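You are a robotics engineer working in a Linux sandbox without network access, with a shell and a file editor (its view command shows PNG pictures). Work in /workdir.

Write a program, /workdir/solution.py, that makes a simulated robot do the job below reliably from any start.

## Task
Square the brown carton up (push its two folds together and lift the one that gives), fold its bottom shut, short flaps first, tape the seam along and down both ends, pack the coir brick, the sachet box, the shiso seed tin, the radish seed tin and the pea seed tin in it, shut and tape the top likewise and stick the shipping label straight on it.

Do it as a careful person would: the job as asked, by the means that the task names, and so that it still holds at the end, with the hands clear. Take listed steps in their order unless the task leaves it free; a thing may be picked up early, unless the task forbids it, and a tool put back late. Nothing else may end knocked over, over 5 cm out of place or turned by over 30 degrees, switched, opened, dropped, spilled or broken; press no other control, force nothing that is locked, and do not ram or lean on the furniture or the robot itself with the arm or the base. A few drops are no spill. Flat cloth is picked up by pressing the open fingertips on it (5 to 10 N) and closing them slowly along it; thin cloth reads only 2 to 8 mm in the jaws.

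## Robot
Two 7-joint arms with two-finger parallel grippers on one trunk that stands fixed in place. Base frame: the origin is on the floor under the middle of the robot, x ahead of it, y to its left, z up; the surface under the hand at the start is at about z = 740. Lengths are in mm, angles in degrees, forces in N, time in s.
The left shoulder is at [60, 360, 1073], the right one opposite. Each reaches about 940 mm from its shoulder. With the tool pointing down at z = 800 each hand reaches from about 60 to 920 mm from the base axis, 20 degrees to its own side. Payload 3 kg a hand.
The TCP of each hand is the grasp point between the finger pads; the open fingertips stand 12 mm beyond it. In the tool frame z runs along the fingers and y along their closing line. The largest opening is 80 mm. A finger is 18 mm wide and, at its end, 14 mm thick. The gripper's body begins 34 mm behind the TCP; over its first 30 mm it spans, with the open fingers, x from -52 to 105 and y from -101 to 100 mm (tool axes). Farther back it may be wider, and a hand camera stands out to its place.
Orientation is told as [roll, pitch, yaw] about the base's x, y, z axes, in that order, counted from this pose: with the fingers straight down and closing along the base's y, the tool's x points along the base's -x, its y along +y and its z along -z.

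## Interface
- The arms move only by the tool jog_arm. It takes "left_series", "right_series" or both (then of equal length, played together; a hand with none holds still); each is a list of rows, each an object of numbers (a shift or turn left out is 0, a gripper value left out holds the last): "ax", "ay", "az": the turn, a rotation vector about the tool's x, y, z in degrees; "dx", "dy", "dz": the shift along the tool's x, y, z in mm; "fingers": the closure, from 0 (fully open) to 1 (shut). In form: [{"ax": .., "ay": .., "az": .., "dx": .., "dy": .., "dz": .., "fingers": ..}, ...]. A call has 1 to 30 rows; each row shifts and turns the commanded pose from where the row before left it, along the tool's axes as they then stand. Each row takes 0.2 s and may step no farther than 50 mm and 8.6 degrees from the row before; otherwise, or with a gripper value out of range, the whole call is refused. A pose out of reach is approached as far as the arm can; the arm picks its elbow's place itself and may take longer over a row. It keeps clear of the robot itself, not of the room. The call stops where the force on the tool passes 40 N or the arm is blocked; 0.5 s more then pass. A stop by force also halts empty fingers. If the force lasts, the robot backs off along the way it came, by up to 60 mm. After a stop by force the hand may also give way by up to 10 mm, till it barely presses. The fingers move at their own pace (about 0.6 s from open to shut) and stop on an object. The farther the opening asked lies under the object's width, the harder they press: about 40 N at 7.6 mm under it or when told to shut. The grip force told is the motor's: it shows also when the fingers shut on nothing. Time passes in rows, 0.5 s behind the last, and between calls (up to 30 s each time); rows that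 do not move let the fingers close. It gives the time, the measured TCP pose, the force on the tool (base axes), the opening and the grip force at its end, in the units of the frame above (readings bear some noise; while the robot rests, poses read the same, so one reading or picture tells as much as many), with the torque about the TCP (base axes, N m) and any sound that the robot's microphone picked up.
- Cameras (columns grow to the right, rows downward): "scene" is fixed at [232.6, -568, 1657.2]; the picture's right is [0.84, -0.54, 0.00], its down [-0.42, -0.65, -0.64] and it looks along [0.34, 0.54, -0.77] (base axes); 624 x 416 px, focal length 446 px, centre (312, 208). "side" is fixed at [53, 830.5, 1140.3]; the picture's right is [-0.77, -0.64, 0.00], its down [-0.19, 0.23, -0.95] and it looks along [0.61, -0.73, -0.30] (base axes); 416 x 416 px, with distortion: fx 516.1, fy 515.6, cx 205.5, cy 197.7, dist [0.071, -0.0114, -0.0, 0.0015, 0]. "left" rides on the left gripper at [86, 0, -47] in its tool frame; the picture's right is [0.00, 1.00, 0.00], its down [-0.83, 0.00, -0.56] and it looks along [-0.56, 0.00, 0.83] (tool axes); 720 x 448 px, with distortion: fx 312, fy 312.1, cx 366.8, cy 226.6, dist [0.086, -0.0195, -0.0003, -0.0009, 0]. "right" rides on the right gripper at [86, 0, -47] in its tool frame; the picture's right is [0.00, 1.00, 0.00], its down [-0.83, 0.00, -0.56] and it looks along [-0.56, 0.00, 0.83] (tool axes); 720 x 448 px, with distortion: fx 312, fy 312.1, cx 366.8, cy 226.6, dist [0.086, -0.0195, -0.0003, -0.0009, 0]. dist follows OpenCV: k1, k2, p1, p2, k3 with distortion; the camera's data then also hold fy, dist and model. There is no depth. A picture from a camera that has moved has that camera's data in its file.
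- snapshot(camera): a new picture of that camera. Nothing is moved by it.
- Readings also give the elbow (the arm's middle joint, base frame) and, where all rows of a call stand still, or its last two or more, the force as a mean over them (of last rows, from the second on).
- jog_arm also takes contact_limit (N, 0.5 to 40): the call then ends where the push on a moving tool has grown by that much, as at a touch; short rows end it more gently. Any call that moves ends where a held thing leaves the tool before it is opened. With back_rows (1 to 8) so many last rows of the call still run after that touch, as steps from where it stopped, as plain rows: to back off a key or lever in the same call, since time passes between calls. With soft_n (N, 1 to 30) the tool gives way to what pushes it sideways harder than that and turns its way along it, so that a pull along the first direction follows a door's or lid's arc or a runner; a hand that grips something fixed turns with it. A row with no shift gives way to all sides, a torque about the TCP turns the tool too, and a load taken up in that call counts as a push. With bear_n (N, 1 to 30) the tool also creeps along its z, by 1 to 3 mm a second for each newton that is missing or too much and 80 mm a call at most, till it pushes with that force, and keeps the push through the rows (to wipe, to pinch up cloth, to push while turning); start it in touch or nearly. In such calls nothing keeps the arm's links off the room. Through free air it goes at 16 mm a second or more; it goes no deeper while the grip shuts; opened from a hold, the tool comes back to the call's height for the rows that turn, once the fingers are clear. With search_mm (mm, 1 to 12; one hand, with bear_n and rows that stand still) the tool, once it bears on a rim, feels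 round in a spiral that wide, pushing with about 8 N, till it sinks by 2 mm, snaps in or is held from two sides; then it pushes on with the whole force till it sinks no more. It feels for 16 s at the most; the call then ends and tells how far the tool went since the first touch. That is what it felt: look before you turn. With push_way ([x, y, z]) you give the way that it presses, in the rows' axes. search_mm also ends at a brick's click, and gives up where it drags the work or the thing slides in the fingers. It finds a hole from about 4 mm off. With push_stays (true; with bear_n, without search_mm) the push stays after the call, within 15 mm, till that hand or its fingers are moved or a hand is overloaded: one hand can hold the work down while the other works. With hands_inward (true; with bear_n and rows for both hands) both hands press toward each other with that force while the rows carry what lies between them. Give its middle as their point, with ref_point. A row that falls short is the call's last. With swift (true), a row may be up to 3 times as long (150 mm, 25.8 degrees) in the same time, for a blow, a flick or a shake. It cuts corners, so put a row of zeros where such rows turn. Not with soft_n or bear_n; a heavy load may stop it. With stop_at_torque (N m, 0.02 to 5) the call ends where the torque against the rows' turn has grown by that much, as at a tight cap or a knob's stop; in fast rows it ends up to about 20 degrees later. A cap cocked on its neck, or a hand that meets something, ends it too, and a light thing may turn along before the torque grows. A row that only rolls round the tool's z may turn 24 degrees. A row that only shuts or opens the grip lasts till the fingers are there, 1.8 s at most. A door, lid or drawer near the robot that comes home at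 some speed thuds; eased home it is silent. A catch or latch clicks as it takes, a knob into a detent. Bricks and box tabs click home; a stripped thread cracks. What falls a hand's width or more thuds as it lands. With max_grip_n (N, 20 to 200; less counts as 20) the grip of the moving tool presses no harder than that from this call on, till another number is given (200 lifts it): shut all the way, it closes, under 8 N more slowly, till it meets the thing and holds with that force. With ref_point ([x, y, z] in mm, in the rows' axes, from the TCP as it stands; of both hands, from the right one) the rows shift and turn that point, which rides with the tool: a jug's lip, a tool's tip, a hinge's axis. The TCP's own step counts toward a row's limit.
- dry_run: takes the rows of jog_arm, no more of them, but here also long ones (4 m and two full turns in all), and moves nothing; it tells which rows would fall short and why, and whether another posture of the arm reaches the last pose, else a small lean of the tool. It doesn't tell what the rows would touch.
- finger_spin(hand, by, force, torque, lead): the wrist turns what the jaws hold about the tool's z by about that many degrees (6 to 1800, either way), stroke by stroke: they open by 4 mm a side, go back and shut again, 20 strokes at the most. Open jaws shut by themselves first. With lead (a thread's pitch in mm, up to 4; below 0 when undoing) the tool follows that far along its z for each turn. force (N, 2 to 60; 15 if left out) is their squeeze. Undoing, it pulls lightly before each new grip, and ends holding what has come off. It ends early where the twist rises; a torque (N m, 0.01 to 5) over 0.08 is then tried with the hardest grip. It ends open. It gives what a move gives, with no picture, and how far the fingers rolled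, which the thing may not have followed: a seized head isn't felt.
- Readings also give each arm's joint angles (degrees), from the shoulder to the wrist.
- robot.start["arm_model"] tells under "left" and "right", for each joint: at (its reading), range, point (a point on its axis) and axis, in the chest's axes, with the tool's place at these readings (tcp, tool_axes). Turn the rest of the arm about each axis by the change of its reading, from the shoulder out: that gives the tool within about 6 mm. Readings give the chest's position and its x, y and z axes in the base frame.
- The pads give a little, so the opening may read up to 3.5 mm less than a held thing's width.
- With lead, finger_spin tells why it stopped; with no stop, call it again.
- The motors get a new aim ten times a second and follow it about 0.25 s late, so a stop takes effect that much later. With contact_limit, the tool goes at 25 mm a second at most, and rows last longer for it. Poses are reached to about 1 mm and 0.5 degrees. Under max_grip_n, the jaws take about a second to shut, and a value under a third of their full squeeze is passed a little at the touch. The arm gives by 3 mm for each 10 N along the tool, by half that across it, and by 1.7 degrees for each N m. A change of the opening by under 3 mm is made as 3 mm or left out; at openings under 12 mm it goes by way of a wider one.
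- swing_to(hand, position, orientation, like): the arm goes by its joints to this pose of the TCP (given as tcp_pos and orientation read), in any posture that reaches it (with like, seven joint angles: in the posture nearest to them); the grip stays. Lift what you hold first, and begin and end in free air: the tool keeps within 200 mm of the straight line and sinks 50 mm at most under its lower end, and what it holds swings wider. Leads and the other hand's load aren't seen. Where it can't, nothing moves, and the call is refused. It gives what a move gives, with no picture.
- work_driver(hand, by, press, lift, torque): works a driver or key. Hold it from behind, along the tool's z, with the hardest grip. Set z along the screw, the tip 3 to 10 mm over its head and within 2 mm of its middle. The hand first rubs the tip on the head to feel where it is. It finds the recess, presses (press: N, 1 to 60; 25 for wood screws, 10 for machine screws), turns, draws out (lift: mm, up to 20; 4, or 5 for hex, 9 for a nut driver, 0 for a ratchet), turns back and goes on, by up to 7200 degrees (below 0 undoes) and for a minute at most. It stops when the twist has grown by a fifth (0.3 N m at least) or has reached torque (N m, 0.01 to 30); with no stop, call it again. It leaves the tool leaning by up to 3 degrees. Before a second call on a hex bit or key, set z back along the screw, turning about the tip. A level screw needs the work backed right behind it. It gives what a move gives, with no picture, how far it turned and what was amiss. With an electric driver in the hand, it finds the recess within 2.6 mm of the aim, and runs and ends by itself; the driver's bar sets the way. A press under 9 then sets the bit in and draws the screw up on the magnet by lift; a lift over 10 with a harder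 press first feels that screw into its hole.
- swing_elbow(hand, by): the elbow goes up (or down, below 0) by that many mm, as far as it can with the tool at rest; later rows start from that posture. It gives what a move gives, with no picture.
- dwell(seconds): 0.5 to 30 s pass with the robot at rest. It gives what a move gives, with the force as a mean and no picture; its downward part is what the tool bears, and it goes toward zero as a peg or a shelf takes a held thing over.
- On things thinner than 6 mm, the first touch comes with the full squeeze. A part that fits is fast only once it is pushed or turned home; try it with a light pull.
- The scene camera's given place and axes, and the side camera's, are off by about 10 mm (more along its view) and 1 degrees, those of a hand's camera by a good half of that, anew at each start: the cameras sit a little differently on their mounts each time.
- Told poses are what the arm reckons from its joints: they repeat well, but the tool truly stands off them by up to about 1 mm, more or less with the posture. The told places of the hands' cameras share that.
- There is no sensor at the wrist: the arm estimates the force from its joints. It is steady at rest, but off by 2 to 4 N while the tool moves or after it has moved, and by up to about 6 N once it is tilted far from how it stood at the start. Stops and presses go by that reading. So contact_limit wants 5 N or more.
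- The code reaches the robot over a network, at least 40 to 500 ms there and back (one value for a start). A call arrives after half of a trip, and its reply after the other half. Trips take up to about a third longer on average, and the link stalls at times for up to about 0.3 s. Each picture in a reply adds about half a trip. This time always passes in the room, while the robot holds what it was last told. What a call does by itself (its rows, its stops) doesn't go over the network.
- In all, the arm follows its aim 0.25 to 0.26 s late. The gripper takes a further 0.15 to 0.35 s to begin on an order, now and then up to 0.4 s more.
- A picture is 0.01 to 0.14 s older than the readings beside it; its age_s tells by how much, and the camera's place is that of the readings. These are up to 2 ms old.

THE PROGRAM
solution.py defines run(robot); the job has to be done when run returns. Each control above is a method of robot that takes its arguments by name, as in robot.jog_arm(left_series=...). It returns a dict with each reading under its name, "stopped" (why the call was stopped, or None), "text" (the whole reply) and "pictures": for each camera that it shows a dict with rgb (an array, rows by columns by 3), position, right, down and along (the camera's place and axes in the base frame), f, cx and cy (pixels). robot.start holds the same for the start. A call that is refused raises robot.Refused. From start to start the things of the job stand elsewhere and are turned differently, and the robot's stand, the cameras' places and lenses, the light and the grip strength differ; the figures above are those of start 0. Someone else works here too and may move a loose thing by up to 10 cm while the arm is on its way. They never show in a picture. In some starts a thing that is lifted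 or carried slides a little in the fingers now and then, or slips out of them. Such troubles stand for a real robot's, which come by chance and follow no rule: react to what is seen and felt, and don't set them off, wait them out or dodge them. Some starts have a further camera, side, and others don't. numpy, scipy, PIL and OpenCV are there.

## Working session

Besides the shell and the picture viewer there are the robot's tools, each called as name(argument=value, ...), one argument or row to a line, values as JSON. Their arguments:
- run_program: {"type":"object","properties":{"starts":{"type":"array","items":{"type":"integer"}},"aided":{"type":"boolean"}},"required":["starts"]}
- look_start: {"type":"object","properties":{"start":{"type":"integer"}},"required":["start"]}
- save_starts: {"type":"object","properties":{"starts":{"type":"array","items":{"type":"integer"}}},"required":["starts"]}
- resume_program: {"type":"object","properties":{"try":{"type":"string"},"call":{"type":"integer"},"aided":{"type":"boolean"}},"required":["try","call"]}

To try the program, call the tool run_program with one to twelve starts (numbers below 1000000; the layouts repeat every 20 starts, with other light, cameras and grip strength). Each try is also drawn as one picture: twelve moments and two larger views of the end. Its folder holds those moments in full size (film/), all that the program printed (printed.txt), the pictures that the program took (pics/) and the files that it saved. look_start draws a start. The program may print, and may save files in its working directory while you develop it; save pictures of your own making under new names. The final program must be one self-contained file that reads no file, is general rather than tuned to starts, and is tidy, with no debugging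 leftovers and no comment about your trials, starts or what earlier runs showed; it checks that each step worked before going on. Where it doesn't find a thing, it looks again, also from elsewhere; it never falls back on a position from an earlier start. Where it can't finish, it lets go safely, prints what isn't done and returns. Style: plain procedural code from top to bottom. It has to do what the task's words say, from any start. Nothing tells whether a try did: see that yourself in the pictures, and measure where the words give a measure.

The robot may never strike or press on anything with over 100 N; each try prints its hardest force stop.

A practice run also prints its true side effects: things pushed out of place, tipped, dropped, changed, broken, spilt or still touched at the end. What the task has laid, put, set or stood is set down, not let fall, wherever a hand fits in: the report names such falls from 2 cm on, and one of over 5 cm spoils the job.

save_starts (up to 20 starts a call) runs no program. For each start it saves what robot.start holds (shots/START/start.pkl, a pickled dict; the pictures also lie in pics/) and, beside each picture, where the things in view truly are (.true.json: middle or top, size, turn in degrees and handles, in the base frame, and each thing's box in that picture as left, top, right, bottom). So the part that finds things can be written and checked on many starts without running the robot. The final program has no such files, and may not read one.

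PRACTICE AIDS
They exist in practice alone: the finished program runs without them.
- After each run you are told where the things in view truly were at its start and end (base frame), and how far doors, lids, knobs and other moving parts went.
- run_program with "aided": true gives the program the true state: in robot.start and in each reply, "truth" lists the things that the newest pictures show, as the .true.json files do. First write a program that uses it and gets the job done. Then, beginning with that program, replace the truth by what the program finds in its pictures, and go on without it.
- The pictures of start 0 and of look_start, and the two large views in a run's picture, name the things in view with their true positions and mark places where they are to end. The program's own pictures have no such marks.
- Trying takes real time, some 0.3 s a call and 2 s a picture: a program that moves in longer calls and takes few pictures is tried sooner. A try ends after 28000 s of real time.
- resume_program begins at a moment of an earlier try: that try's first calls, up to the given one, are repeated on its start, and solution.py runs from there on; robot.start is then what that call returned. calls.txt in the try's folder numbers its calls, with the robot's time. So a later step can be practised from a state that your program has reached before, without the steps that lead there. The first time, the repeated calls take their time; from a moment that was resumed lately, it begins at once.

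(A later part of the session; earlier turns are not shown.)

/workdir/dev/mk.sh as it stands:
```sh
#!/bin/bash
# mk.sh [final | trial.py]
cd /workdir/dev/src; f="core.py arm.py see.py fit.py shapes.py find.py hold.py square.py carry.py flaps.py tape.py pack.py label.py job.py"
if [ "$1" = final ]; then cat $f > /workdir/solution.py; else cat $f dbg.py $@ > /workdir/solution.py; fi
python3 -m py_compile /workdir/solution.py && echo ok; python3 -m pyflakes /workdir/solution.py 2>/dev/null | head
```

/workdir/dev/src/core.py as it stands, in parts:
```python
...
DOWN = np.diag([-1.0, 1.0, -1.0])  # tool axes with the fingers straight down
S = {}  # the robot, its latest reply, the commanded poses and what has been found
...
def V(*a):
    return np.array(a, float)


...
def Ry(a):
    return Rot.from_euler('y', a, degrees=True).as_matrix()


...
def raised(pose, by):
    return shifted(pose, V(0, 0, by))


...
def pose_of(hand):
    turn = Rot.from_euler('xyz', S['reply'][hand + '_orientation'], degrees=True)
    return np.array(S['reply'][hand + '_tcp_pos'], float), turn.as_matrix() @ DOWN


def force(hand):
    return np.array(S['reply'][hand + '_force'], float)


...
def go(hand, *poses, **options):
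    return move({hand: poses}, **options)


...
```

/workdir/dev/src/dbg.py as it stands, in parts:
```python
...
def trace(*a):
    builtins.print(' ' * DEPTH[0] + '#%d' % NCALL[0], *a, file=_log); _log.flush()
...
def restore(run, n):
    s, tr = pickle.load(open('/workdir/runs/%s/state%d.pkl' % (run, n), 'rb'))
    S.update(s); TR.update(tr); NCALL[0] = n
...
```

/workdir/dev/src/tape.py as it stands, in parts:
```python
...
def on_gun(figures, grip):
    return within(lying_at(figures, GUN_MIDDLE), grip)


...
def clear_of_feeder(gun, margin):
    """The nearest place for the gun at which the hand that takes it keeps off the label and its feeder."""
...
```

```bash
cd /workdir; cat dev/src/core.py; cat dev/src/dbg.py; cat dev/src/t1.py; cat dev/src/job.py
```

```text
"""Makes up a flat carton, tapes its bottom, packs five goods in it, tapes its top and labels it."""
from contextlib import suppress

import cv2
import numpy as np
from scipy.spatial.transform import Rotation as Rot

TABLE = 740.0
SHELF_HEIGHT = 1378.0  # of the lamp under the shelf that overhangs the back of the table
HANDS = ('left', 'right')
SIDE = {'left': 1, 'right': -1}
OTHER = {'left': 'right', 'right': 'left'}
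DOWN = np.diag([-1.0, 1.0, -1.0])  # tool axes with the fingers straight down

S = {}  # the robot, its latest reply, the commanded poses and what has been found


class Trouble(Exception):
    """A try did not work out."""


class FellShort(Trouble):
    """An arm could not follow its way."""


class Failure(Exception):
    """A step did not work out in several tries."""


# ---------------------------------------------------------------- geometry

def V(*a):
    return np.array(a, float)


def unit(v):
    return np.array(v, float) / np.linalg.norm(v)


def sind(a):
    return np.sin(np.radians(a))


def cosd(a):
    return np.cos(np.radians(a))


def Rx(a):
    return Rot.from_euler('x', a, degrees=True).as_matrix()


def Ry(a):
    return Rot.from_euler('y', a, degrees=True).as_matrix()


def Rz(a):
    return Rot.from_euler('z', a, degrees=True).as_matrix()


def angles_of(R):
    """Roll, pitch and yaw."""
    yaw = np.degrees(np.arctan2(R[1, 0], R[0, 0]))
    rest = Rz(-yaw) @ R
    return np.degrees([np.arctan2(-rest[1, 2], rest[1, 1]), np.arctan2(-rest[2, 0], rest[0, 0])]).tolist() + [float(yaw)]


def nearest(angle, to, period):
    """The same angle, give or take whole periods, as near as can be to another."""
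    return angle - period * np.round((angle - to) / period)


def frame(z, x):
    """Axes with this z and with their x as near as can be to that one."""
    z = unit(z)
    x = unit(x - z * np.dot(x, z))
    return np.column_stack([x, np.cross(z, x), z])


def place(R, on_tool, at):
    """The pose with tool axes R that puts a point of the tool at a place."""
    return at - R @ on_tool, R


def within(base, pose):
    """A pose given in the axes of another one, told in the base frame."""
    return base[0] + base[1] @ pose[0], base[1] @ pose[1]


def flat(at, heading):
    return np.array(at, float), Rz(heading)


def lying_at(figures, height=0):
    """The pose of a thing whose figures are x, y and heading."""
    return flat(V(*figures[:2], height), figures[2])


def heading_of(pose):
    return angles_of(pose[1])[2]


def shifted(pose, by):
    return pose[0] + by, pose[1]


def raised(pose, by):
    return shifted(pose, V(0, 0, by))


def turn_between(a, b):
    return Rot.from_matrix(a[1].T @ b[1]).as_rotvec()


def between(a, b, t):
    return a[0] + (b[0] - a[0]) * t, a[1] @ Rot.from_rotvec(turn_between(a, b) * t).as_matrix()


def fractions(a, b, mm, deg):
    """Even steps from pose a to pose b, none longer than mm or deg."""
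    n = max(np.linalg.norm(b[0] - a[0]) / mm, np.degrees(np.linalg.norm(turn_between(a, b))) / deg, 1)
    return np.arange(1, np.ceil(n) + 1) / np.ceil(n)


# ---------------------------------------------------------------- moving

def act(control, **arguments):
    try:
        S['reply'] = getattr(S['robot'], control)(**arguments)
    except S['robot'].Refused as refusal:
        raise Trouble(refusal)
    return S['reply']


def pose_of(hand):
    turn = Rot.from_euler('xyz', S['reply'][hand + '_orientation'], degrees=True)
    return np.array(S['reply'][hand + '_tcp_pos'], float), turn.as_matrix() @ DOWN


def force(hand):
    return np.array(S['reply'][hand + '_force'], float)


def width(hand):
    return S['reply'][hand + '_gripper_width']


def joints(hand):
    return np.array(S['reply'][hand + '_joint angles'], float)


def row(a, b):
    shift, turn = a[1].T @ (b[0] - a[0]), np.degrees(turn_between(a, b))
    return dict(zip(('dx', 'dy', 'dz', 'ax', 'ay', 'az'), map(float, [*shift, *turn])))


def move(ways, mm=40, deg=8, opening=None, **options):
    """Takes each hand in ways through its list of poses, all in step. Tells whether a touch ended the move."""
    poses = {hand: [S[hand]] for hand in ways}
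    for aims in zip(*ways.values()):
        legs = {hand: (poses[hand][-1], aim) for hand, aim in zip(ways, aims)}
        steps = max((fractions(*leg, mm, deg) for leg in legs.values()), key=len)
        for hand, leg in legs.items():
            poses[hand] += [between(*leg, t) for t in steps]
    rows = {hand: [row(a, b) for a, b in zip(way, way[1:])] for hand, way in poses.items()}
    if opening is not None:
        for hand in rows:
            rows[hand][0]['fingers'] = 1 - opening / 80
    count = min(map(len, rows.values()))
    batch = int(np.ceil(count / np.ceil(count / 30)))
    for i in range(0, count, batch):
        reply = act('jog_arm', **{hand + '_series': rows[hand][i:i + batch] for hand in rows}, **options)
        if reply['stopped'] or 'out of reach' in reply['text']:
            for hand in ways:
                S[hand] = pose_of(hand)
                if hand + ' hand out of reach' in reply['text']:
                    S['dead ends'][hand].append(joints(hand))
            if not reply['stopped']:
                raise FellShort('a hand fell short of its aim')
            if 'contact_limit' in options and 'left the tool' not in reply['stopped']:
                return True
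            raise Trouble(reply['stopped'])
    for hand, way in poses.items():
        S[hand] = way[-1]
    return False


def go(hand, *poses, **options):
    return move({hand: poses}, **options)


def both(pairs, **options):
    """Takes the two hands through a list of (left, right) poses."""
    return move(dict(zip(HANDS, zip(*pairs))), **options)


def set_opening(hands, opening):
    act('jog_arm', **{hand + '_series': [{'fingers': 1 - opening / 80}] for hand in hands})


def settle():
    act('jog_arm', left_series=[{}] * 3, right_series=[{}] * 3)


# ---------------------------------------------------------------- dev only
import pickle, builtins, time as _time, traceback
np.set_printoptions(precision=1, suppress=True, linewidth=220)
_log = open('log.txt', 'w')
TR, SEEN, NCALL, DEPTH = {}, set(), [0], [0]
def trace(*a):
    builtins.print(' ' * DEPTH[0] + '#%d' % NCALL[0], *a, file=_log); _log.flush()
def note(r):
    for t in r.get('truth') or []:
        o = TR.get(t['name']); TR[t['name']] = t; SEEN.add(t['name'])
        if o and 'centre' in t and not t['name'].startswith('brown carton ') and np.linalg.norm(V(*t['centre']) - o['centre']) > 12:
            d = min(np.linalg.norm(S[h][0] - c) for h in HANDS for c in (t['centre'], o['centre']))
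            if d > (260 if 'carton' in t['name'] or 'gun' in t['name'] else 100) or 'board' in t['name']: trace('MOVED', t['name'], o['centre'], o.get('yaw'), '->', t['centre'], t.get('yaw'), t.get('tilt'))
class Spy:
    def __init__(self, robot):
        self.robot, self.Refused = robot, robot.Refused
        self.start = dict(robot.start); self.start.setdefault('arm_model', pickle.load(open('/workdir/shots/0/start.pkl', 'rb'))['arm_model'])
    def __getattr__(self, control):
        def call(**arguments):
            try: r = getattr(self.robot, control)(**arguments)
            except self.Refused as e:
                trace('refused', control, str(e)[:100]); raise
            NCALL[0] += 1; note(r)
            if control == 'snapshot':
                p = dict(r['pictures'][arguments['camera']]); p['truth'] = r.get('truth'); p['all'] = dict(TR)
                p['reply'] = {k: v for k, v in S['reply'].items() if k not in ('pictures', 'truth', 'text')}
                p['S'] = {k: v for k, v in S.items() if k not in ('robot', 'reply', 'views', 'seen at', 'model', 'upturned')}
                stack = [f.name for f in traceback.extract_stack() if f.name not in ('<listcomp>', '<dictcomp>', 'wrapper', 'call', 'snap', 'look_at_carton')]
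                pickle.dump(p, open('p%04d%s_%s.pkl' % (NCALL[0], arguments['camera'][0], stack[-1]), 'wb'))
            else:
                SEEN.clear()
                ex = [l[:160] for l in r['text'].split('\n') if l and not l.startswith(('left_', 'right_', 'clock', 'chest', 'left joints', 'right joints'))]
                ex = [l for l in ex if not l.startswith('heard') or set(l[7:].split(', ')) - {'rip', 'snap'}]
                ex = [l for l in ex if not l.startswith('stops so far')]
                if ex: trace(ex)
            return r
        return call
def state():
    pickle.dump(({k: v for k, v in S.items() if k not in ('robot', 'reply', 'views', 'seen at', 'upturned')}, TR), open('state%d.pkl' % NCALL[0], 'wb'))
def restore(run, n):
    s, tr = pickle.load(open('/workdir/runs/%s/state%d.pkl' % (run, n), 'rb'))
    S.update(s); TR.update(tr); NCALL[0] = n
def true_carton():
    c = TR.get('brown carton')
    fl = ' '.join('%s%s=%.0f' % (n.split()[2][:2], n.split()[3][0].upper(), t['now']) for n, t in sorted(TR.items()) if n.endswith('flap') and abs(t['now']) > 1.5 and n in SEEN)
    return c and 'true %s %s/%s %s' % (c['centre'], c['yaw'], c['tilt'], fl)
def wrap(name, after=None, enter=False):
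    f = globals()[name]
    def wrapper(*a, **k):
        if enter:
            trace(name, *[x for x in a if isinstance(x, (str, int, float, slice))], 't=%.0f' % S['reply']['clock']); state(); DEPTH[0] += 1
        n = NCALL[0]
        try: r = f(*a, **k)
        except Trouble as e:
            if not getattr(e, 'told', 0):
                e.told = 1; trace('TROUBLE', e, [(x.name, x.lineno) for x in traceback.extract_tb(e.__traceback__) if x.name != 'wrapper'][:4], 'L', S['left'][0], force('left'), 'R', S['right'][0], force('right'))
                for cam in ('scene',): S['robot'].snapshot(camera=cam)
            raise
        finally: DEPTH[0] -= enter
        if after: after(r, n, *a, **k)
        return r
    globals()[name] = wrapper
for _n in 'survey lay_sheet_straight square_up stand_bottom_up stand_on_end stand_upright swivel splay_flaps raise_flaps fold_short_flaps drag_gun look_for_gun lay_gun_over pull_off_prop slide_gun turn_gun tape_half pack recover fetch slide_free stand_up stick_label let_go'.split() + globals().get('MORE', []):
    wrap(_n, enter=True)
Q = [0]
QS = []
def _q(r, n, *a, **k): Q[0] = r[0]; QS.append(round(float(r[0]), 2))
wrap('locate', _q)
_locate = locate
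def locate(thing, guess, views, reach=130):
    r = _locate(thing, guess, views, reach)
    if reach == 60 and thing['colour'] != 'pale': trace('close look', thing['colour'], 'q %.2f' % r[0], r[1] - guess)
    return r
wrap('locate_carton', lambda r, n, *a: r[0] < .75 and (r[2] == S['form'] and 0 or trace('low', r[2], '%.2f' % r[0])))
wrap('find_carton', lambda r, n, *a: n != NCALL[0] and trace('carton', S['form'], carton_guess(S['form']), true_carton()))
def _found(r, n, hand, name, *a):
    t = TR.get({'tape gun': 'red tape gun', 'label': 'shipping label'}.get(name, name)); f = S['at'][name]
    e = t and V(*(f[:2] - t['centre'][:2]), 0 if 'tin' in name else nearest(f[2] - t['yaw'] - 90 * (name == 'label'), 0, 180))
    trace('found', name, 'q %.2f' % Q[0], f, 'err', e)
wrap('find', _found)
wrap('fit_all', lambda r, n, things, *a: len(things) > 1 and trace('calibrated', r[1][a[1][0]['hand']], '%.2f' % r[2]))
wrap('taped_share', lambda r, n, *a: r > 0 and r < 1 and trace('taped share %.2f' % r))
wrap('feel_for', lambda r, n, *a: trace('felt', r, force('right'), 'FL', force('left')))
wrap('slide_of_label', lambda r, n, *a: trace('slide', r, 'q %.2f' % Q[0]))
wrap('is_labelled', lambda r, n: trace('labelled', r, 'q %.2f' % Q[0], TR.get('shipping label') and {k: TR['shipping label'][k] for k in ('centre', 'yaw', 'tilt')}))
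def _packed(r, n, name, view):
    box = flat(S['centre'], S['heading'] - S['skew'] + 180)
    trace('in carton', r, [(m[:4], (box[1].T @ (V(*TR[m]['centre']) - box[0])).round().tolist(), TR[m]['tilt']) for m in GOODS if m in SEEN and TR[m]['centre'][1] < box[0][1] + 110])
wrap('shows_in_carton', _packed)
wrap('look_for_stray', lambda r, n, name: trace('stray', r, S['at'][name], 'q %.2f' % Q[0], 'true', {k: TR[name][k] for k in ('centre', 'yaw', 'tilt')}, 'local', Rz(-S['heading']) @ (V(*S['at'][name][:2], 0) - S['centre'])))
_fit = fit
def fit(*a):
    r = _fit(*a); QS.append(round(float(r[0]), 2)); return r
wrap('look_for_gun', lambda r, n: trace('gun', r, sorted(QS[-48:][1::2])[::-1][:24:3], 'true', 'red tape gun' in TR and [TR['red tape gun'][k] for k in ('centre', 'yaw', 'tilt')]))
wrap('clearest_grip', lambda r, n, name, *a: trace('grip', r[1:], 'clear %.0f' % clearance(r[0], obstacles(name))))
_postures = postures
def postures(hand, poses, others, q=None):
    r = _postures(hand, poses, others, q)
    if q is None and r[1].min(1).max() < 3: trace('tight', hand, '%.0f/%d' % (r[1].min(1).max(), r[1][r[1].min(1).argmax()].argmin()))
    return r
_run = run
def run(robot):
    spy = Spy(robot); t0 = _time.process_time()
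    try:
        if 'trial' in globals():
            begin(spy); note(robot.start); trial()
        else: _run(spy)
    except Exception as e:
        trace('CRASH', ''.join(traceback.format_exc().splitlines(True)[-9:]))
    trace('END t=%.0f cpu %.0f' % (S['reply']['clock'], _time.process_time() - t0))
def drop(k):
    """Carries the gun on its usual way and opens the fingers somewhere on it."""
    achieve(gun_is_free, lambda: drag_gun(clear_of_feeder(S['at']['tape gun'], 3)))
    box, top = find_carton(), S['top']
    def way_for(gun):
        pick = on_gun(gun, GRIP)
        out = shifted(pick, V(max(455 - pick[0][0], 0), 0, 0))
        there = [pick, raised(out, 100), (V(box[0][0] + 50, gun[1] - 60, 1030), Rz(-90) @ GRIP[1]), gun_at(box, 170, top + 10, 48), gun_at(box, 140, top - 30, 48), gun_at(box, 140, top + 5, 48)]
        return [raised(out, 250), raised(out, 110)] + there
    S['load']['right'] = [GRIP[1].T @ (at - GRIP[0]) for at in (V(36, 10, 0), V(115, -35, 0))]
    way = approach('right', 'tape gun', 44, way_for)[2:]
    take('right', 'tape gun', way[0], 22)
    i = int(k); follow('right', way[1:i + 1] + [between(way[i], way[i + 1], k - i)])
    set_opening(['right'], 40); settle(); set_opening(['right'], 0); settle()
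    let_go(); find_carton()
def trial():
    restore(*FROM); S['seen at'] = None; S['gun home'] = S['at']['tape gun'].copy() - S['gun shifted by']; S['upturned'] = {}
    for k in DROPS:
        trace('DROP', k)
        try: drop(k)
        except Trouble: let_go(); find_carton()
        return_gun()
FROM, DROPS = ("122_start411", 278), [2.5, 2.7, 2.85]


# ---------------------------------------------------------------- the job

def make_up_carton():
    achieve(lambda: 'spot' in S, survey)
    achieve(lambda: has_form('tube'), square_up)
    achieve(lambda: has_form('bottom up'), stand_bottom_up)


def turn_carton_over():
    achieve(lambda: has_form('on end'), stand_on_end)
    achieve(lambda: has_form('upright'), stand_upright)
    open_top()


def label_carton():
    achieve(is_labelled, stick_label)


STEPS = [
    ('squaring the carton', make_up_carton),
    ('folding its bottom', fold_bottom),
    ('taping its bottom', tape_seam),
    ('turning it over', turn_carton_over),
    ('packing the goods', pack_goods),
    ('folding its top', fold_top),
    ('taping its top', tape_seam),
    ('sticking the label on', label_carton),
]


def begin(robot):
    """Sets up the state, with a first guess at the carton in the middle of the table."""
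    S.clear()
    S.update(robot=robot, reply=robot.start, model=robot.start['arm_model'], chest=V(*robot.start['chest position']), shelf=515)
    S.update(form='flat', centre=V(520, 0, 0), heading=10, skew=0, flaps=np.zeros(4))
    S.update(carrying=False, pinching=False, packed=set(), astray=set(), upturned={})
    S.update({'seen at': None, 'held': dict.fromkeys(HANDS), 'way back': {}})
    S.update({key: {hand: [] for hand in HANDS} for key in ('load', 'dead ends')})
    for hand in HANDS:
        S[hand] = pose_of(hand)


def run(robot):
    begin(robot)
    for number, (_, step) in enumerate(STEPS):
        try:
            step()
        except (Trouble, Failure) as reason:
            let_go()
            print('Stopped, because %s. Not done: %s.' % (reason, ', '.join(what for what, _ in STEPS[number:])))
            return
    print('The carton is packed, taped and labelled.')
```

```bash
cd /workdir; tail -40 runs/136_start521/log.txt | cut -c1-300; sed -n 184,240p runs/136_start521/calls.txt | cut -c1-200; cat dev/src/label.py
```

```text
#83 low flat 0.14
#83 carton tube [524.6  68.2   0.3  14.7] true [524.0, 132.0, 849.0] -90.0/75 
#83 stand_bottom_up t=118
#111 low tube 0.36
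#111 carton bottom up [527.1  13.2  -0.2  -0.1  -4.   -6.7   0.3   0.2] true [527.0, 89.0, 866.0] -180.0/90 
#111 swivel -50 t=164
#129 carton bottom up [528.   12.7 -50.4   1.3   0.8   0.9  -1.4  -0.8] true [588.0, 60.0, 866.0] 130.0/90 
#129 splay_flaps slice(0, 2, None) -90 t=189
#147 carton bottom up [529.8  14.  -50.8   1.2 -49.8 -48.8  -1.6  -2.6] true [590.0, 60.0, 866.0] 129.0/90 baB=-50 frB=-50
#147 fold_short_flaps t=221
#165 carton bottom up [530.2  13.4 -50.5   1.2 -50.1 -48.6  88.   88. ] true [590.0, 60.0, 866.0] 129.0/90 baB=-50 frB=-50 leB=87 riB=89
#165 raise_flaps slice(0, 2, None) 90 t=252
#184 carton bottom up [531.   15.3 -50.7   2.2  47.5  46.9  88.   88. ] true [592.0, 61.0, 866.0] 129.0/90 baB=47 frB=47 leB=89 riB=89
#184 tape_half t=289
 #184 drag_gun t=289
  #189 found tape gun q 1.01 [ 544.7 -280.    10.2] err [0.7 0.  0.2]
  #192 close look red q 0.56 [-0.1  0.8  0.5]
  #193 ["stopped in row 12 (right hand): the force on the tool changed by as much as was asked; the commanded pose now lies on the row's line, as far along as the tool g"]
  #193 TROUBLE the fingers did not pass round the tape gun [('drag_gun', 1267), ('reach_round', 854)] L [ 510.2  243.4 1075. ] [-1.1  0.5  1.3] R [ 422.6 -319.7  776.7] [-0.6  1.2  0.7]
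 #194 let_go t=301
 #196 drag_gun t=306
  #202 found tape gun q 1.02 [ 544.5 -280.    10.3] err [ 0.5 -0.   0.3]
  #205 close look red q 0.56 [0.1 0.8 0.4]
  #206 ["stopped in row 12 (right hand): the force on the tool changed by as much as was asked; the commanded pose now lies on the row's line, as far along as the tool g"]
  #206 TROUBLE the fingers did not pass round the tape gun [('drag_gun', 1267), ('reach_round', 854)] L [ 509.4  243.  1074.9] [-0.7 -0.2  0.6] R [ 423.  -320.1  778.6] [-0.9  1.7  0.7]
 #207 let_go t=316
 #209 drag_gun t=321
  #215 found tape gun q 1.03 [ 544.6 -280.2   10.3] err [ 0.6 -0.2  0.3]
  #218 close look red q 0.54 [-0.1  1.1  0.5]
  #219 ["stopped in row 12 (right hand): the force on the tool changed by as much as was asked; the commanded pose now lies on the row's line, as far along as the tool g"]
  #219 TROUBLE the fingers did not pass round the tape gun [('drag_gun', 1267), ('reach_round', 854)] L [ 509.4  243.1 1074.9] [-1.4  0.8  1.2] R [ 421.9 -319.8  779. ] [-1.5  2.1  3.6]
 #220 let_go t=332
 #222 drag_gun t=336
  #228 found tape gun q 1.02 [ 544.8 -279.9   10.2] err [0.8 0.1 0.2]
  #231 close look red q 0.56 [ 0.1 -0.1  0.2]
  #232 ["stopped in row 12 (right hand): the force on the tool changed by as much as was asked; the commanded pose now lies on the row's line, as far along as the tool g"]
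  #232 TROUBLE the fingers did not pass round the tape gun [('drag_gun', 1267), ('reach_round', 854)] L [ 509.5  243.1 1074.8] [-1.   1.2  0.6] R [ 422.9 -320.6  779.8] [-0.2  1.1  5.1]
 #233 let_go t=347
#235 let_go t=351
#237 END t=353 cpu 26
184 288.9 s snapshot
185 292.0 s jog_arm
186 292.8 s jog_arm
187 293.7 s jog_arm
188 294.9 s jog_arm
189 295.0 s snapshot
190 296.5 s jog_arm
191 297.6 s jog_arm
192 297.7 s snapshot
193 301.1 s jog_arm
194 301.2 s snapshot
195 302.5 s jog_arm
196 305.6 s jog_arm
197 306.4 s jog_arm
198 307.2 s jog_arm
199 308.0 s jog_arm
200 309.0 s jog_arm
201 310.2 s jog_arm
202 310.3 s snapshot
203 311.8 s jog_arm
204 312.9 s jog_arm
205 313.0 s snapshot
206 316.3 s jog_arm
207 316.4 s snapshot
208 317.7 s jog_arm
209 320.8 s jog_arm
210 321.6 s jog_arm
211 322.4 s jog_arm
212 323.2 s jog_arm
213 324.3 s jog_arm
214 325.5 s jog_arm
215 325.6 s snapshot
216 327.0 s jog_arm
217 328.2 s jog_arm
218 328.3 s snapshot
219 331.6 s jog_arm
220 331.6 s snapshot
221 332.9 s jog_arm
222 336.0 s jog_arm
223 336.8 s jog_arm
224 337.6 s jog_arm
225 338.6 s jog_arm
226 339.6 s jog_arm
227 340.7 s jog_arm
228 340.8 s snapshot
229 342.3 s jog_arm
230 343.5 s jog_arm
231 343.6 s snapshot
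232 346.8 s jog_arm
233 346.9 s snapshot
234 348.1 s jog_arm
235 351.3 s jog_arm
236 352.5 s jog_arm
237 353.3 s jog_arm


# ---------------------------------------------------------------- labelling

def pinch(label, along, up, back=0, slide=(0, 0, 0)):
    """The right hand's pose with its fingertips over and under a label's near end, which slopes up toward the hand.

    slide tells how the label has slid and turned in the fingers."""
    turn = Rz(-slide[2])
    hand = place(turn @ Rz(35) @ frame(V(1, 0, 0), V(0, 1, 0)), V(0, 0, 12 + back), V(41, 0, 0) - turn @ V(41 + slide[0], slide[1], 0))
    return within(label, within((V(along, 0, up), Ry(45)), hand))


def dab(label, along, across, up, lean=0):
    """The left hand's pose with its fingertips over a place on the label, leaning away from the right hand."""
    R = Rz(35) @ frame(V(-sind(lean), 0, -cosd(lean)), V(1, 0, 0))
    return within(label, place(R, V(0, 0, 12), V(along, across, up + 9 * sind(lean))))


def peel_label():
    """Lifts the label's free end with one finger, pinches it and peels it off the feeder."""
    def way_for(figures):
        label = lying_at(figures, FEEDER_TOP)
        way = [pinch(label, -31, up, 40) for up in (150, 120, -1)] + [pinch(label, -31, -1)]
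        way += [pinch(label, -29, up) for up in (22, 70, 150)]
        return way + [shifted(way[-1], V(0, 400, 0))]

    withdraw(*HANDS)
    way = approach('right', 'label', None, way_for)
    go('right', way[2], opening=34)
    go('right', way[3], mm=8)
    go('right', way[4], mm=3)
    set_opening(['right'], 0)
    S['pinching'] = True
    settle()
    go('right', way[5], mm=5)
    go('right', way[6])


def slide_of_label(patch, along, up):
    """Sees with the left hand's camera how the label, pinched over this place, lies in the right hand."""
    def shape(x, y, heading, slope):
        return [laid([LABEL], 41 + x, y, heading)[0] @ (axes @ Ry(slope)).T + at]

    at, axes = within(patch, flat(V(along, 0, up), 0))
    held = dict(LOOKS['label'], spread=V(8, 8, 10, 4), shape=shape)
    for pose in (dab(patch, 95, 0, 150, 20), dab(patch, 130, 30, 170, 30)):
        ready('left', [pose, dab(patch, 34, 0, 0, 20)])
        settle()
        quality, figures = locate(held, V(0, 0, 0, 53), [snap('left')], 20)
        if quality > 0.5:
            return figures[:3]
    S['pinching'] = False
    raise Trouble('the label is not in the fingers')


def lay_label(patch):
    """Lays the label on the carton, pins it there with the left hand and draws the right hand's fingers off it."""
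    arc = [(50 - 85 * cosd(slope), 85 * sind(slope)) for slope in (53, 46, 39, 32, 28)]
    first = pinch(patch, *arc[0])
    ready('right', [raised(first, 90)] + [pinch(patch, *at) for at in arc] + [pinch(patch, *arc[-1], 40)])
    go('right', raised(first, 30), mm=20)
    slide = slide_of_label(patch, arc[0][0], arc[0][1] + 30)
    go('right', raised(pinch(patch, *arc[0], 0, slide), 10), mm=10, deg=4)
    go('right', *[pinch(patch, *at, 0, slide) for at in arc], mm=3)
    go('left', dab(patch, 80, 0, 110, 20), dab(patch, 40, 0, 25, 20), opening=0, mm=20)
    go('left', dab(patch, 36, 0, -3, 20), mm=3)
    set_opening(['right'], 14)
    S['pinching'] = False
    go('right', pinch(patch, *arc[-1], 40, slide), mm=3)
    go('right', raised(S['right'], 100))
    withdraw('right')
    go('left', dab(patch, 36, 0, 15, 20), mm=8)


def label_patch():
    return within(find_carton(), flat(V(0, -34, S['top'] - 0.5), 0))


def stick_label():
    """Takes the label to the carton and dabs it down all over with the left hand's fingertips."""
    set_carton(LABELLING)
    patch = label_patch()
    if not S['pinching']:
        peel_label()
    lay_label(patch)
    for along in (36, 12, -12, -36):
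        for across in (0, -24, 24):
            go('left', dab(patch, along, across, 6), mm=15)
            go('left', *[dab(patch, along, across, -2.5)] * 2, mm=2.2)
            go('left', dab(patch, along, across, 8), mm=8)
    go('left', dab(patch, 0, 0, 120))


def is_labelled():
    patch = label_patch()
    quality, figures = locate(rigid('white', 0.95, 24, LABEL + V(0, 0, S['top'])), V(*patch[0][:2], S['heading']), S['views'], 40)
    return quality > FITS and abs(figures[2] - S['heading']) < 5
```

```bash
cd /workdir/dev; cp src/t1.py t_drop.py; cat > src/t1.py <<'EOF'
def trial():
    restore("136_start521", 184); S['seen at'] = None; S['upturned'] = {}
    gun = V(544.7, -280, 10.2)
    trace('label', S['at']['label'], 'home', S['gun home'], 'to', clear_of_feeder(gun, 3))
    for x, y, pitch in ((-128, -18, 20), (-128, -12, 20), (-140, -18, 20), (-128, -18, 8), (-128, -18, 30)):
        pick = on_gun(gun, (V(x, y, 2), Ry(pitch) @ DOWN))
        go('right', raised(pick, 45), mm=10)
        out = []
        for up in (20, 14, 11, 8, 6, 4, 2, 0, -2):
            go('right', *[raised(pick, up)] * 4, mm=4)
            out.append((up, round(pose_of('right')[0][2] - pick[0][2], 1), force('right').round().tolist()))
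            if np.linalg.norm(force('right')) > 12: break
        trace(x, y, pitch, out, S['reply']['right_torque'])
        S['robot'].snapshot(camera='scene')
    go('right', raised(pick, 45), mm=10)
EOF
./mk.sh t1.py
```

```text
ok
```

resume_program(
  try="136_start521",
  call=192,
  aided=true,
)

```text
start 521: the program ran to its end; ended at 302 s after 1 calls; force stops 1, the hardest at 40 N; side effects: none; picture: runs/137_start521/film.png
truly, at the start (base frame, mm): brown carton middle [456.0, 78.0, 742.0], turned -90.0 degrees; coir brick middle [595.0, 455.0, 763.0], turned -78.0 degrees; brown carton inside top [411.0, 78.0, 818.0], turned -90.0 degrees; sachet box middle [457.0, 432.0, 761.0], turned -85.0 degrees; shiso seed tin middle [451.0, 336.0, 766.0], turned -89.0 degrees; radish seed tin middle [542.0, 351.0, 766.0], turned -79.0 degrees; pea seed tin middle [633.0, 366.0, 766.0], turned -69.0 degrees; shipping label middle [512.0, -456.0, 815.0], turned -99.0 degrees; brown carton back top flap middle [546.0, -71.0, 751.0], turned to 0.0 degrees (shut 90.0, open 0.0); picking board middle [534.0, 398.0, 743.0], turned -81.0 degrees; brown carton right top flap middle [542.0, -106.0, 744.0], turned to -0.0 degrees (shut 90.0, open 0.0); brown carton front top flap middle [544.0, 79.0, 742.0], turned to 0.0 degrees (shut 90.0, open 0.0); brown carton back wall middle [457.0, -72.0, 751.0], turned to 178.0 degrees (shut 90.0, open 0.0); brown carton left top flap middle [540.0, 114.0, 748.0], turned to 0.0 degrees (shut 90.0, open 0.0); brown carton right wall middle [457.0, -107.0, 744.0], turned to 2.0 degrees (shut 90.0, open 0.0); red tape gun middle [544.0, -280.0, 769.0], turned 10.0 degrees
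truly, at the end (base frame, mm): brown carton middle [592.0, 61.0, 866.0], turned 129.0 degrees; coir brick middle [595.0, 455.0, 763.0], turned -78.0 degrees; brown carton inside top [533.0, 12.0, 911.0], turned 129.0 degrees; sachet box middle [457.0, 432.0, 761.0], turned -85.0 degrees; shiso seed tin middle [451.0, 336.0, 766.0], turned -89.0 degrees; radish seed tin middle [542.0, 351.0, 766.0], turned -79.0 degrees; pea seed tin middle [633.0, 366.0, 766.0], turned -69.0 degrees; shipping label middle [512.0, -456.0, 815.0], turned -99.0 degrees; brown carton right bottom flap middle [482.0, 71.0, 914.0], turned to 89.1 degrees (shut 90.0, open 0.0); brown carton front bottom flap middle [570.0, 43.0, 943.0], turned to 47.2 degrees (shut 90.0, open 0.0); red tape gun middle [542.0, -280.0, 769.0], turned 13.0 degrees; brown carton back bottom flap middle [491.0, -14.0, 943.0], turned to 47.2 degrees (shut 90.0, open 0.0); label feeder middle [545.0, -461.0, 777.0], turned -99.0 degrees; brown carton back top flap middle [469.0, -31.0, 778.0], turned to 0.6 degrees (shut 90.0, open 0.0); brown carton left bottom flap middle [578.0, -41.0, 914.0], turned to 88.9 degrees (shut 90.0, open 0.0); brown carton back wall middle [469.0, -32.0, 866.0], turned to 92.6 degrees (shut 90.0, open 0.0)
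truly, parts that move: brown carton back top flap turns from 90 (shut) to 0 (open) degrees: 0 at the start, 0 to 0.6 on the way, 0.6 at the end; brown carton right top flap turns from 90 (shut) to 0 (open) degrees: -0 at the start, -0 to 0.3 on the way, 0.3 at the end; brown carton front top flap turns from 90 (shut) to 0 (open) degrees: 0 at the start, 0 to 0.7 on the way, 0.7 at the end; brown carton back wall turns from 90 (shut) to 0 (open) degrees: 178 at the start, 45 to 178 on the way, 92.6 at the end; brown carton left top flap turns from 90 (shut) to 0 (open) degrees: 0 at the start, 0 to 0 on the way, 0 at the end; brown carton right wall turns from 90 (shut) to 0 (open) degrees: 2 at the start, 2 to 135 on the way, 87.4 at the end; brown carton left wall turns from 90 (shut) to 0 (open) degrees: 2 at the start, 2 to 135 on the way, 87.4 at the end; brown carton left bottom flap turns from 90 (shut) to 0 (open) degrees: 0 at the start, 0 to 150.5 on the way, 88.9 at the end
```

```bash
cd /workdir; cat runs/137_start521/log.txt | cut -c1-700; ls runs/137_start521/pics runs/137_start521/film
```

```text
#184 label [ 513.1 -456.2   -9.4] home [ 545.2 -280.2   10.3] to [ 529.7 -260.     0.2]
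#185 ['stopped in row 17 (right hand): the force on the tool passed its limit at 40 N (the readings are from after the stop); the commanded pose is now the measured on']
#185 CRASH                                    ~~~~~^^
  File "solution.py", line 2002, in trial
    go('right', raised(pick, 45), mm=10)
    ~~^^^^^^^^^^^^^^^^^^^^^^^^^^^^^^^^^^
  File "solution.py", line 188, in go
    return move({hand: poses}, **options)
  File "solution.py", line 181, in move
    raise Trouble(reply['stopped'])
<run_path>.Trouble: stopped in row 17 (right hand): the force on the tool passed its limit at 40 N (the readings are from after the stop); the commanded pose is now the measured one

#185 END t=302 cpu 0
runs/137_start521/film:
00_0s.png
01_17s.png
02_35s.png
03_67s.png
04_83s.png
05_108s.png
06_127s.png
07_152s.png
08_180s.png
09_228s.png
10_269s.png
11_302s.png

runs/137_start521/pics:
226_right.json
226_right.png
```

```bash
cd /workdir/dev; sed -i "s/    gun = V(544.7, -280, 10.2)/    S['right'], S['left'] = pose_of('right'), pose_of('left')\n    gun = V(544.7, -280, 10.2)/" src/t1.py; ./mk.sh t1.py
```

```text
ok
```

resume_program(
  try="136_start521",
  call=192,
  aided=true,
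)

```text
start 521: the program ran to its end; ended at 374 s after 53 calls; force stops 0; side effects: none; picture: runs/138_start521/film.png
truly, at the start (base frame, mm): brown carton middle [456.0, 78.0, 742.0], turned -90.0 degrees; coir brick middle [595.0, 455.0, 763.0], turned -78.0 degrees; brown carton inside top [411.0, 78.0, 818.0], turned -90.0 degrees; sachet box middle [457.0, 432.0, 761.0], turned -85.0 degrees; shiso seed tin middle [451.0, 336.0, 766.0], turned -89.0 degrees; radish seed tin middle [542.0, 351.0, 766.0], turned -79.0 degrees; pea seed tin middle [633.0, 366.0, 766.0], turned -69.0 degrees; shipping label middle [512.0, -456.0, 815.0], turned -99.0 degrees; brown carton back top flap middle [546.0, -71.0, 751.0], turned to 0.0 degrees (shut 90.0, open 0.0); picking board middle [534.0, 398.0, 743.0], turned -81.0 degrees; brown carton right top flap middle [542.0, -106.0, 744.0], turned to -0.0 degrees (shut 90.0, open 0.0); brown carton front top flap middle [544.0, 79.0, 742.0], turned to 0.0 degrees (shut 90.0, open 0.0); brown carton back wall middle [457.0, -72.0, 751.0], turned to 178.0 degrees (shut 90.0, open 0.0); brown carton left top flap middle [540.0, 114.0, 748.0], turned to 0.0 degrees (shut 90.0, open 0.0); brown carton right wall middle [457.0, -107.0, 744.0], turned to 2.0 degrees (shut 90.0, open 0.0); red tape gun middle [544.0, -280.0, 769.0], turned 10.0 degrees
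truly, at the end (base frame, mm): brown carton middle [592.0, 61.0, 866.0], turned 129.0 degrees; coir brick middle [595.0, 455.0, 763.0], turned -78.0 degrees; brown carton inside top [533.0, 12.0, 911.0], turned 129.0 degrees; sachet box middle [457.0, 432.0, 761.0], turned -85.0 degrees; shiso seed tin middle [451.0, 336.0, 766.0], turned -89.0 degrees; radish seed tin middle [542.0, 351.0, 766.0], turned -79.0 degrees; pea seed tin middle [633.0, 366.0, 766.0], turned -69.0 degrees; shipping label middle [512.0, -456.0, 815.0], turned -99.0 degrees; red tape gun middle [544.0, -280.0, 769.0], turned 10.0 degrees; label feeder middle [545.0, -461.0, 777.0], turned -99.0 degrees; brown carton right bottom flap middle [482.0, 71.0, 914.0], turned to 89.1 degrees (shut 90.0, open 0.0); brown carton front bottom flap middle [570.0, 43.0, 943.0], turned to 47.2 degrees (shut 90.0, open 0.0); brown carton right wall middle [459.0, 101.0, 866.0], turned to 87.4 degrees (shut 90.0, open 0.0); brown carton back bottom flap middle [491.0, -14.0, 943.0], turned to 47.2 degrees (shut 90.0, open 0.0); brown carton back top flap middle [469.0, -31.0, 778.0], turned to 0.6 degrees (shut 90.0, open 0.0); brown carton back wall middle [469.0, -32.0, 866.0], turned to 92.6 degrees (shut 90.0, open 0.0)
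truly, parts that move: brown carton back top flap turns from 90 (shut) to 0 (open) degrees: 0 at the start, 0 to 0.6 on the way, 0.6 at the end; brown carton right top flap turns from 90 (shut) to 0 (open) degrees: -0 at the start, -0 to -0 on the way, -0 at the end; brown carton front top flap turns from 90 (shut) to 0 (open) degrees: 0 at the start, 0 to 0 on the way, 0 at the end; brown carton back wall turns from 90 (shut) to 0 (open) degrees: 178 at the start, 92.6 to 178 on the way, 92.6 at the end; brown carton left top flap turns from 90 (shut) to 0 (open) degrees: 0 at the start, 0 to 0 on the way, 0 at the end; brown carton right wall turns from 90 (shut) to 0 (open) degrees: 2 at the start, 2 to 87.4 on the way, 87.4 at the end; brown carton right bottom flap turns from 90 (shut) to 0 (open) degrees: 89.1 at the start, 89.1 to 89.1 on the way, 89.1 at the end; brown carton front bottom flap turns from 90 (shut) to 0 (open) degrees: 47.2 at the start, 47.2 to 47.2 on the way, 47.2 at the end
```

```bash
cd /workdir; cat runs/138_start521/log.txt | cut -c1-700; ls runs/138_start521/pics
```

```text
#184 label [ 513.1 -456.2   -9.4] home [ 545.2 -280.2   10.3] to [ 529.7 -260.     0.2]
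#194 -128 -18 20 [(20, np.float64(19.8), [-1.0, 2.0, 1.0]), (14, np.float64(14.2), [-1.0, 1.0, 0.0]), (11, np.float64(10.5), [-1.0, 1.0, 0.0]), (8, np.float64(8.3), [-1.0, 1.0, 0.0]), (6, np.float64(6.5), [-1.0, 2.0, 2.0]), (4, np.float64(4.6), [-2.0, 4.0, 4.0]), (2, np.float64(3.3), [-3.0, 3.0, 6.0]), (0, np.float64(1.9), [-4.0, 3.0, 8.0]), (-2, np.float64(0.1), [-5.0, 3.0, 9.0])] [-1.03, -0.62, -0.11]
#205 -128 -12 20 [(20, np.float64(19.1), [-0.0, 2.0, 1.0]), (14, np.float64(13.1), [-1.0, 1.0, -0.0]), (11, np.float64(10.7), [-0.0, 2.0, -0.0]), (8, np.float64(7.5), [-0.0, 1.0, -0.0]), (6, np.float64(5.3), [-0.0, 1.0, -0.0]), (4, np.float64(3.5), [-0.0, 1.0, 0.0]), (2, np.float64(1.4), [-0.0, 2.0, 1.0]), (0, np.float64(-0.7), [0.0, 1.0, 0.0]), (-2, np.float64(-2.9), [0.0, 2.0, 1.0])] [-0.2, 0.1, 0.17]
#216 -140 -18 20 [(20, np.float64(19.3), [0.0, 1.0, 1.0]), (14, np.float64(13.2), [2.0, 2.0, 2.0]), (11, np.float64(10.2), [1.0, 1.0, 2.0]), (8, np.float64(7.4), [2.0, 2.0, 2.0]), (6, np.float64(5.6), [1.0, 1.0, 2.0]), (4, np.float64(3.7), [1.0, 2.0, 1.0]), (2, np.float64(1.7), [1.0, 1.0, 1.0]), (0, np.float64(-1.1), [0.0, 0.0, 2.0]), (-2, np.float64(-3.0), [0.0, -0.0, 1.0])] [-0.12, 0.0, 0.12]
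#227 -128 -18 8 [(20, np.float64(19.5), [0.0, 1.0, 2.0]), (14, np.float64(13.0), [0.0, 1.0, 2.0]), (11, np.float64(10.3), [0.0, 1.0, 2.0]), (8, np.float64(7.6), [0.0, 1.0, 3.0]), (6, np.float64(5.4), [1.0, 2.0, 3.0]), (4, np.float64(3.4), [0.0, 1.0, 3.0]), (2, np.float64(1.6), [0.0, 2.0, 2.0]), (0, np.float64(-0.8), [-0.0, 2.0, 2.0]), (-2, np.float64(-2.6), [0.0, 2.0, 2.0])] [-0.31, -0.03, 0.16]
#235 -128 -18 30 [(20, np.float64(18.9), [-1.0, 0.0, 2.0]), (14, np.float64(13.7), [-2.0, 2.0, 5.0]), (11, np.float64(11.6), [-2.0, 5.0, 8.0]), (8, np.float64(9.4), [-2.0, 5.0, 9.0]), (6, np.float64(8.0), [-2.0, 6.0, 10.0]), (4, np.float64(6.2), [-1.0, 7.0, 11.0])] [-1.29, -0.6, 0.41]
#237 END t=374 cpu 0
227_right.json
227_right.png
238_scene.json
238_scene.png
249_scene.json
249_scene.png
260_scene.json
260_scene.png
271_scene.json
271_scene.png
279_scene.json
279_scene.png
```

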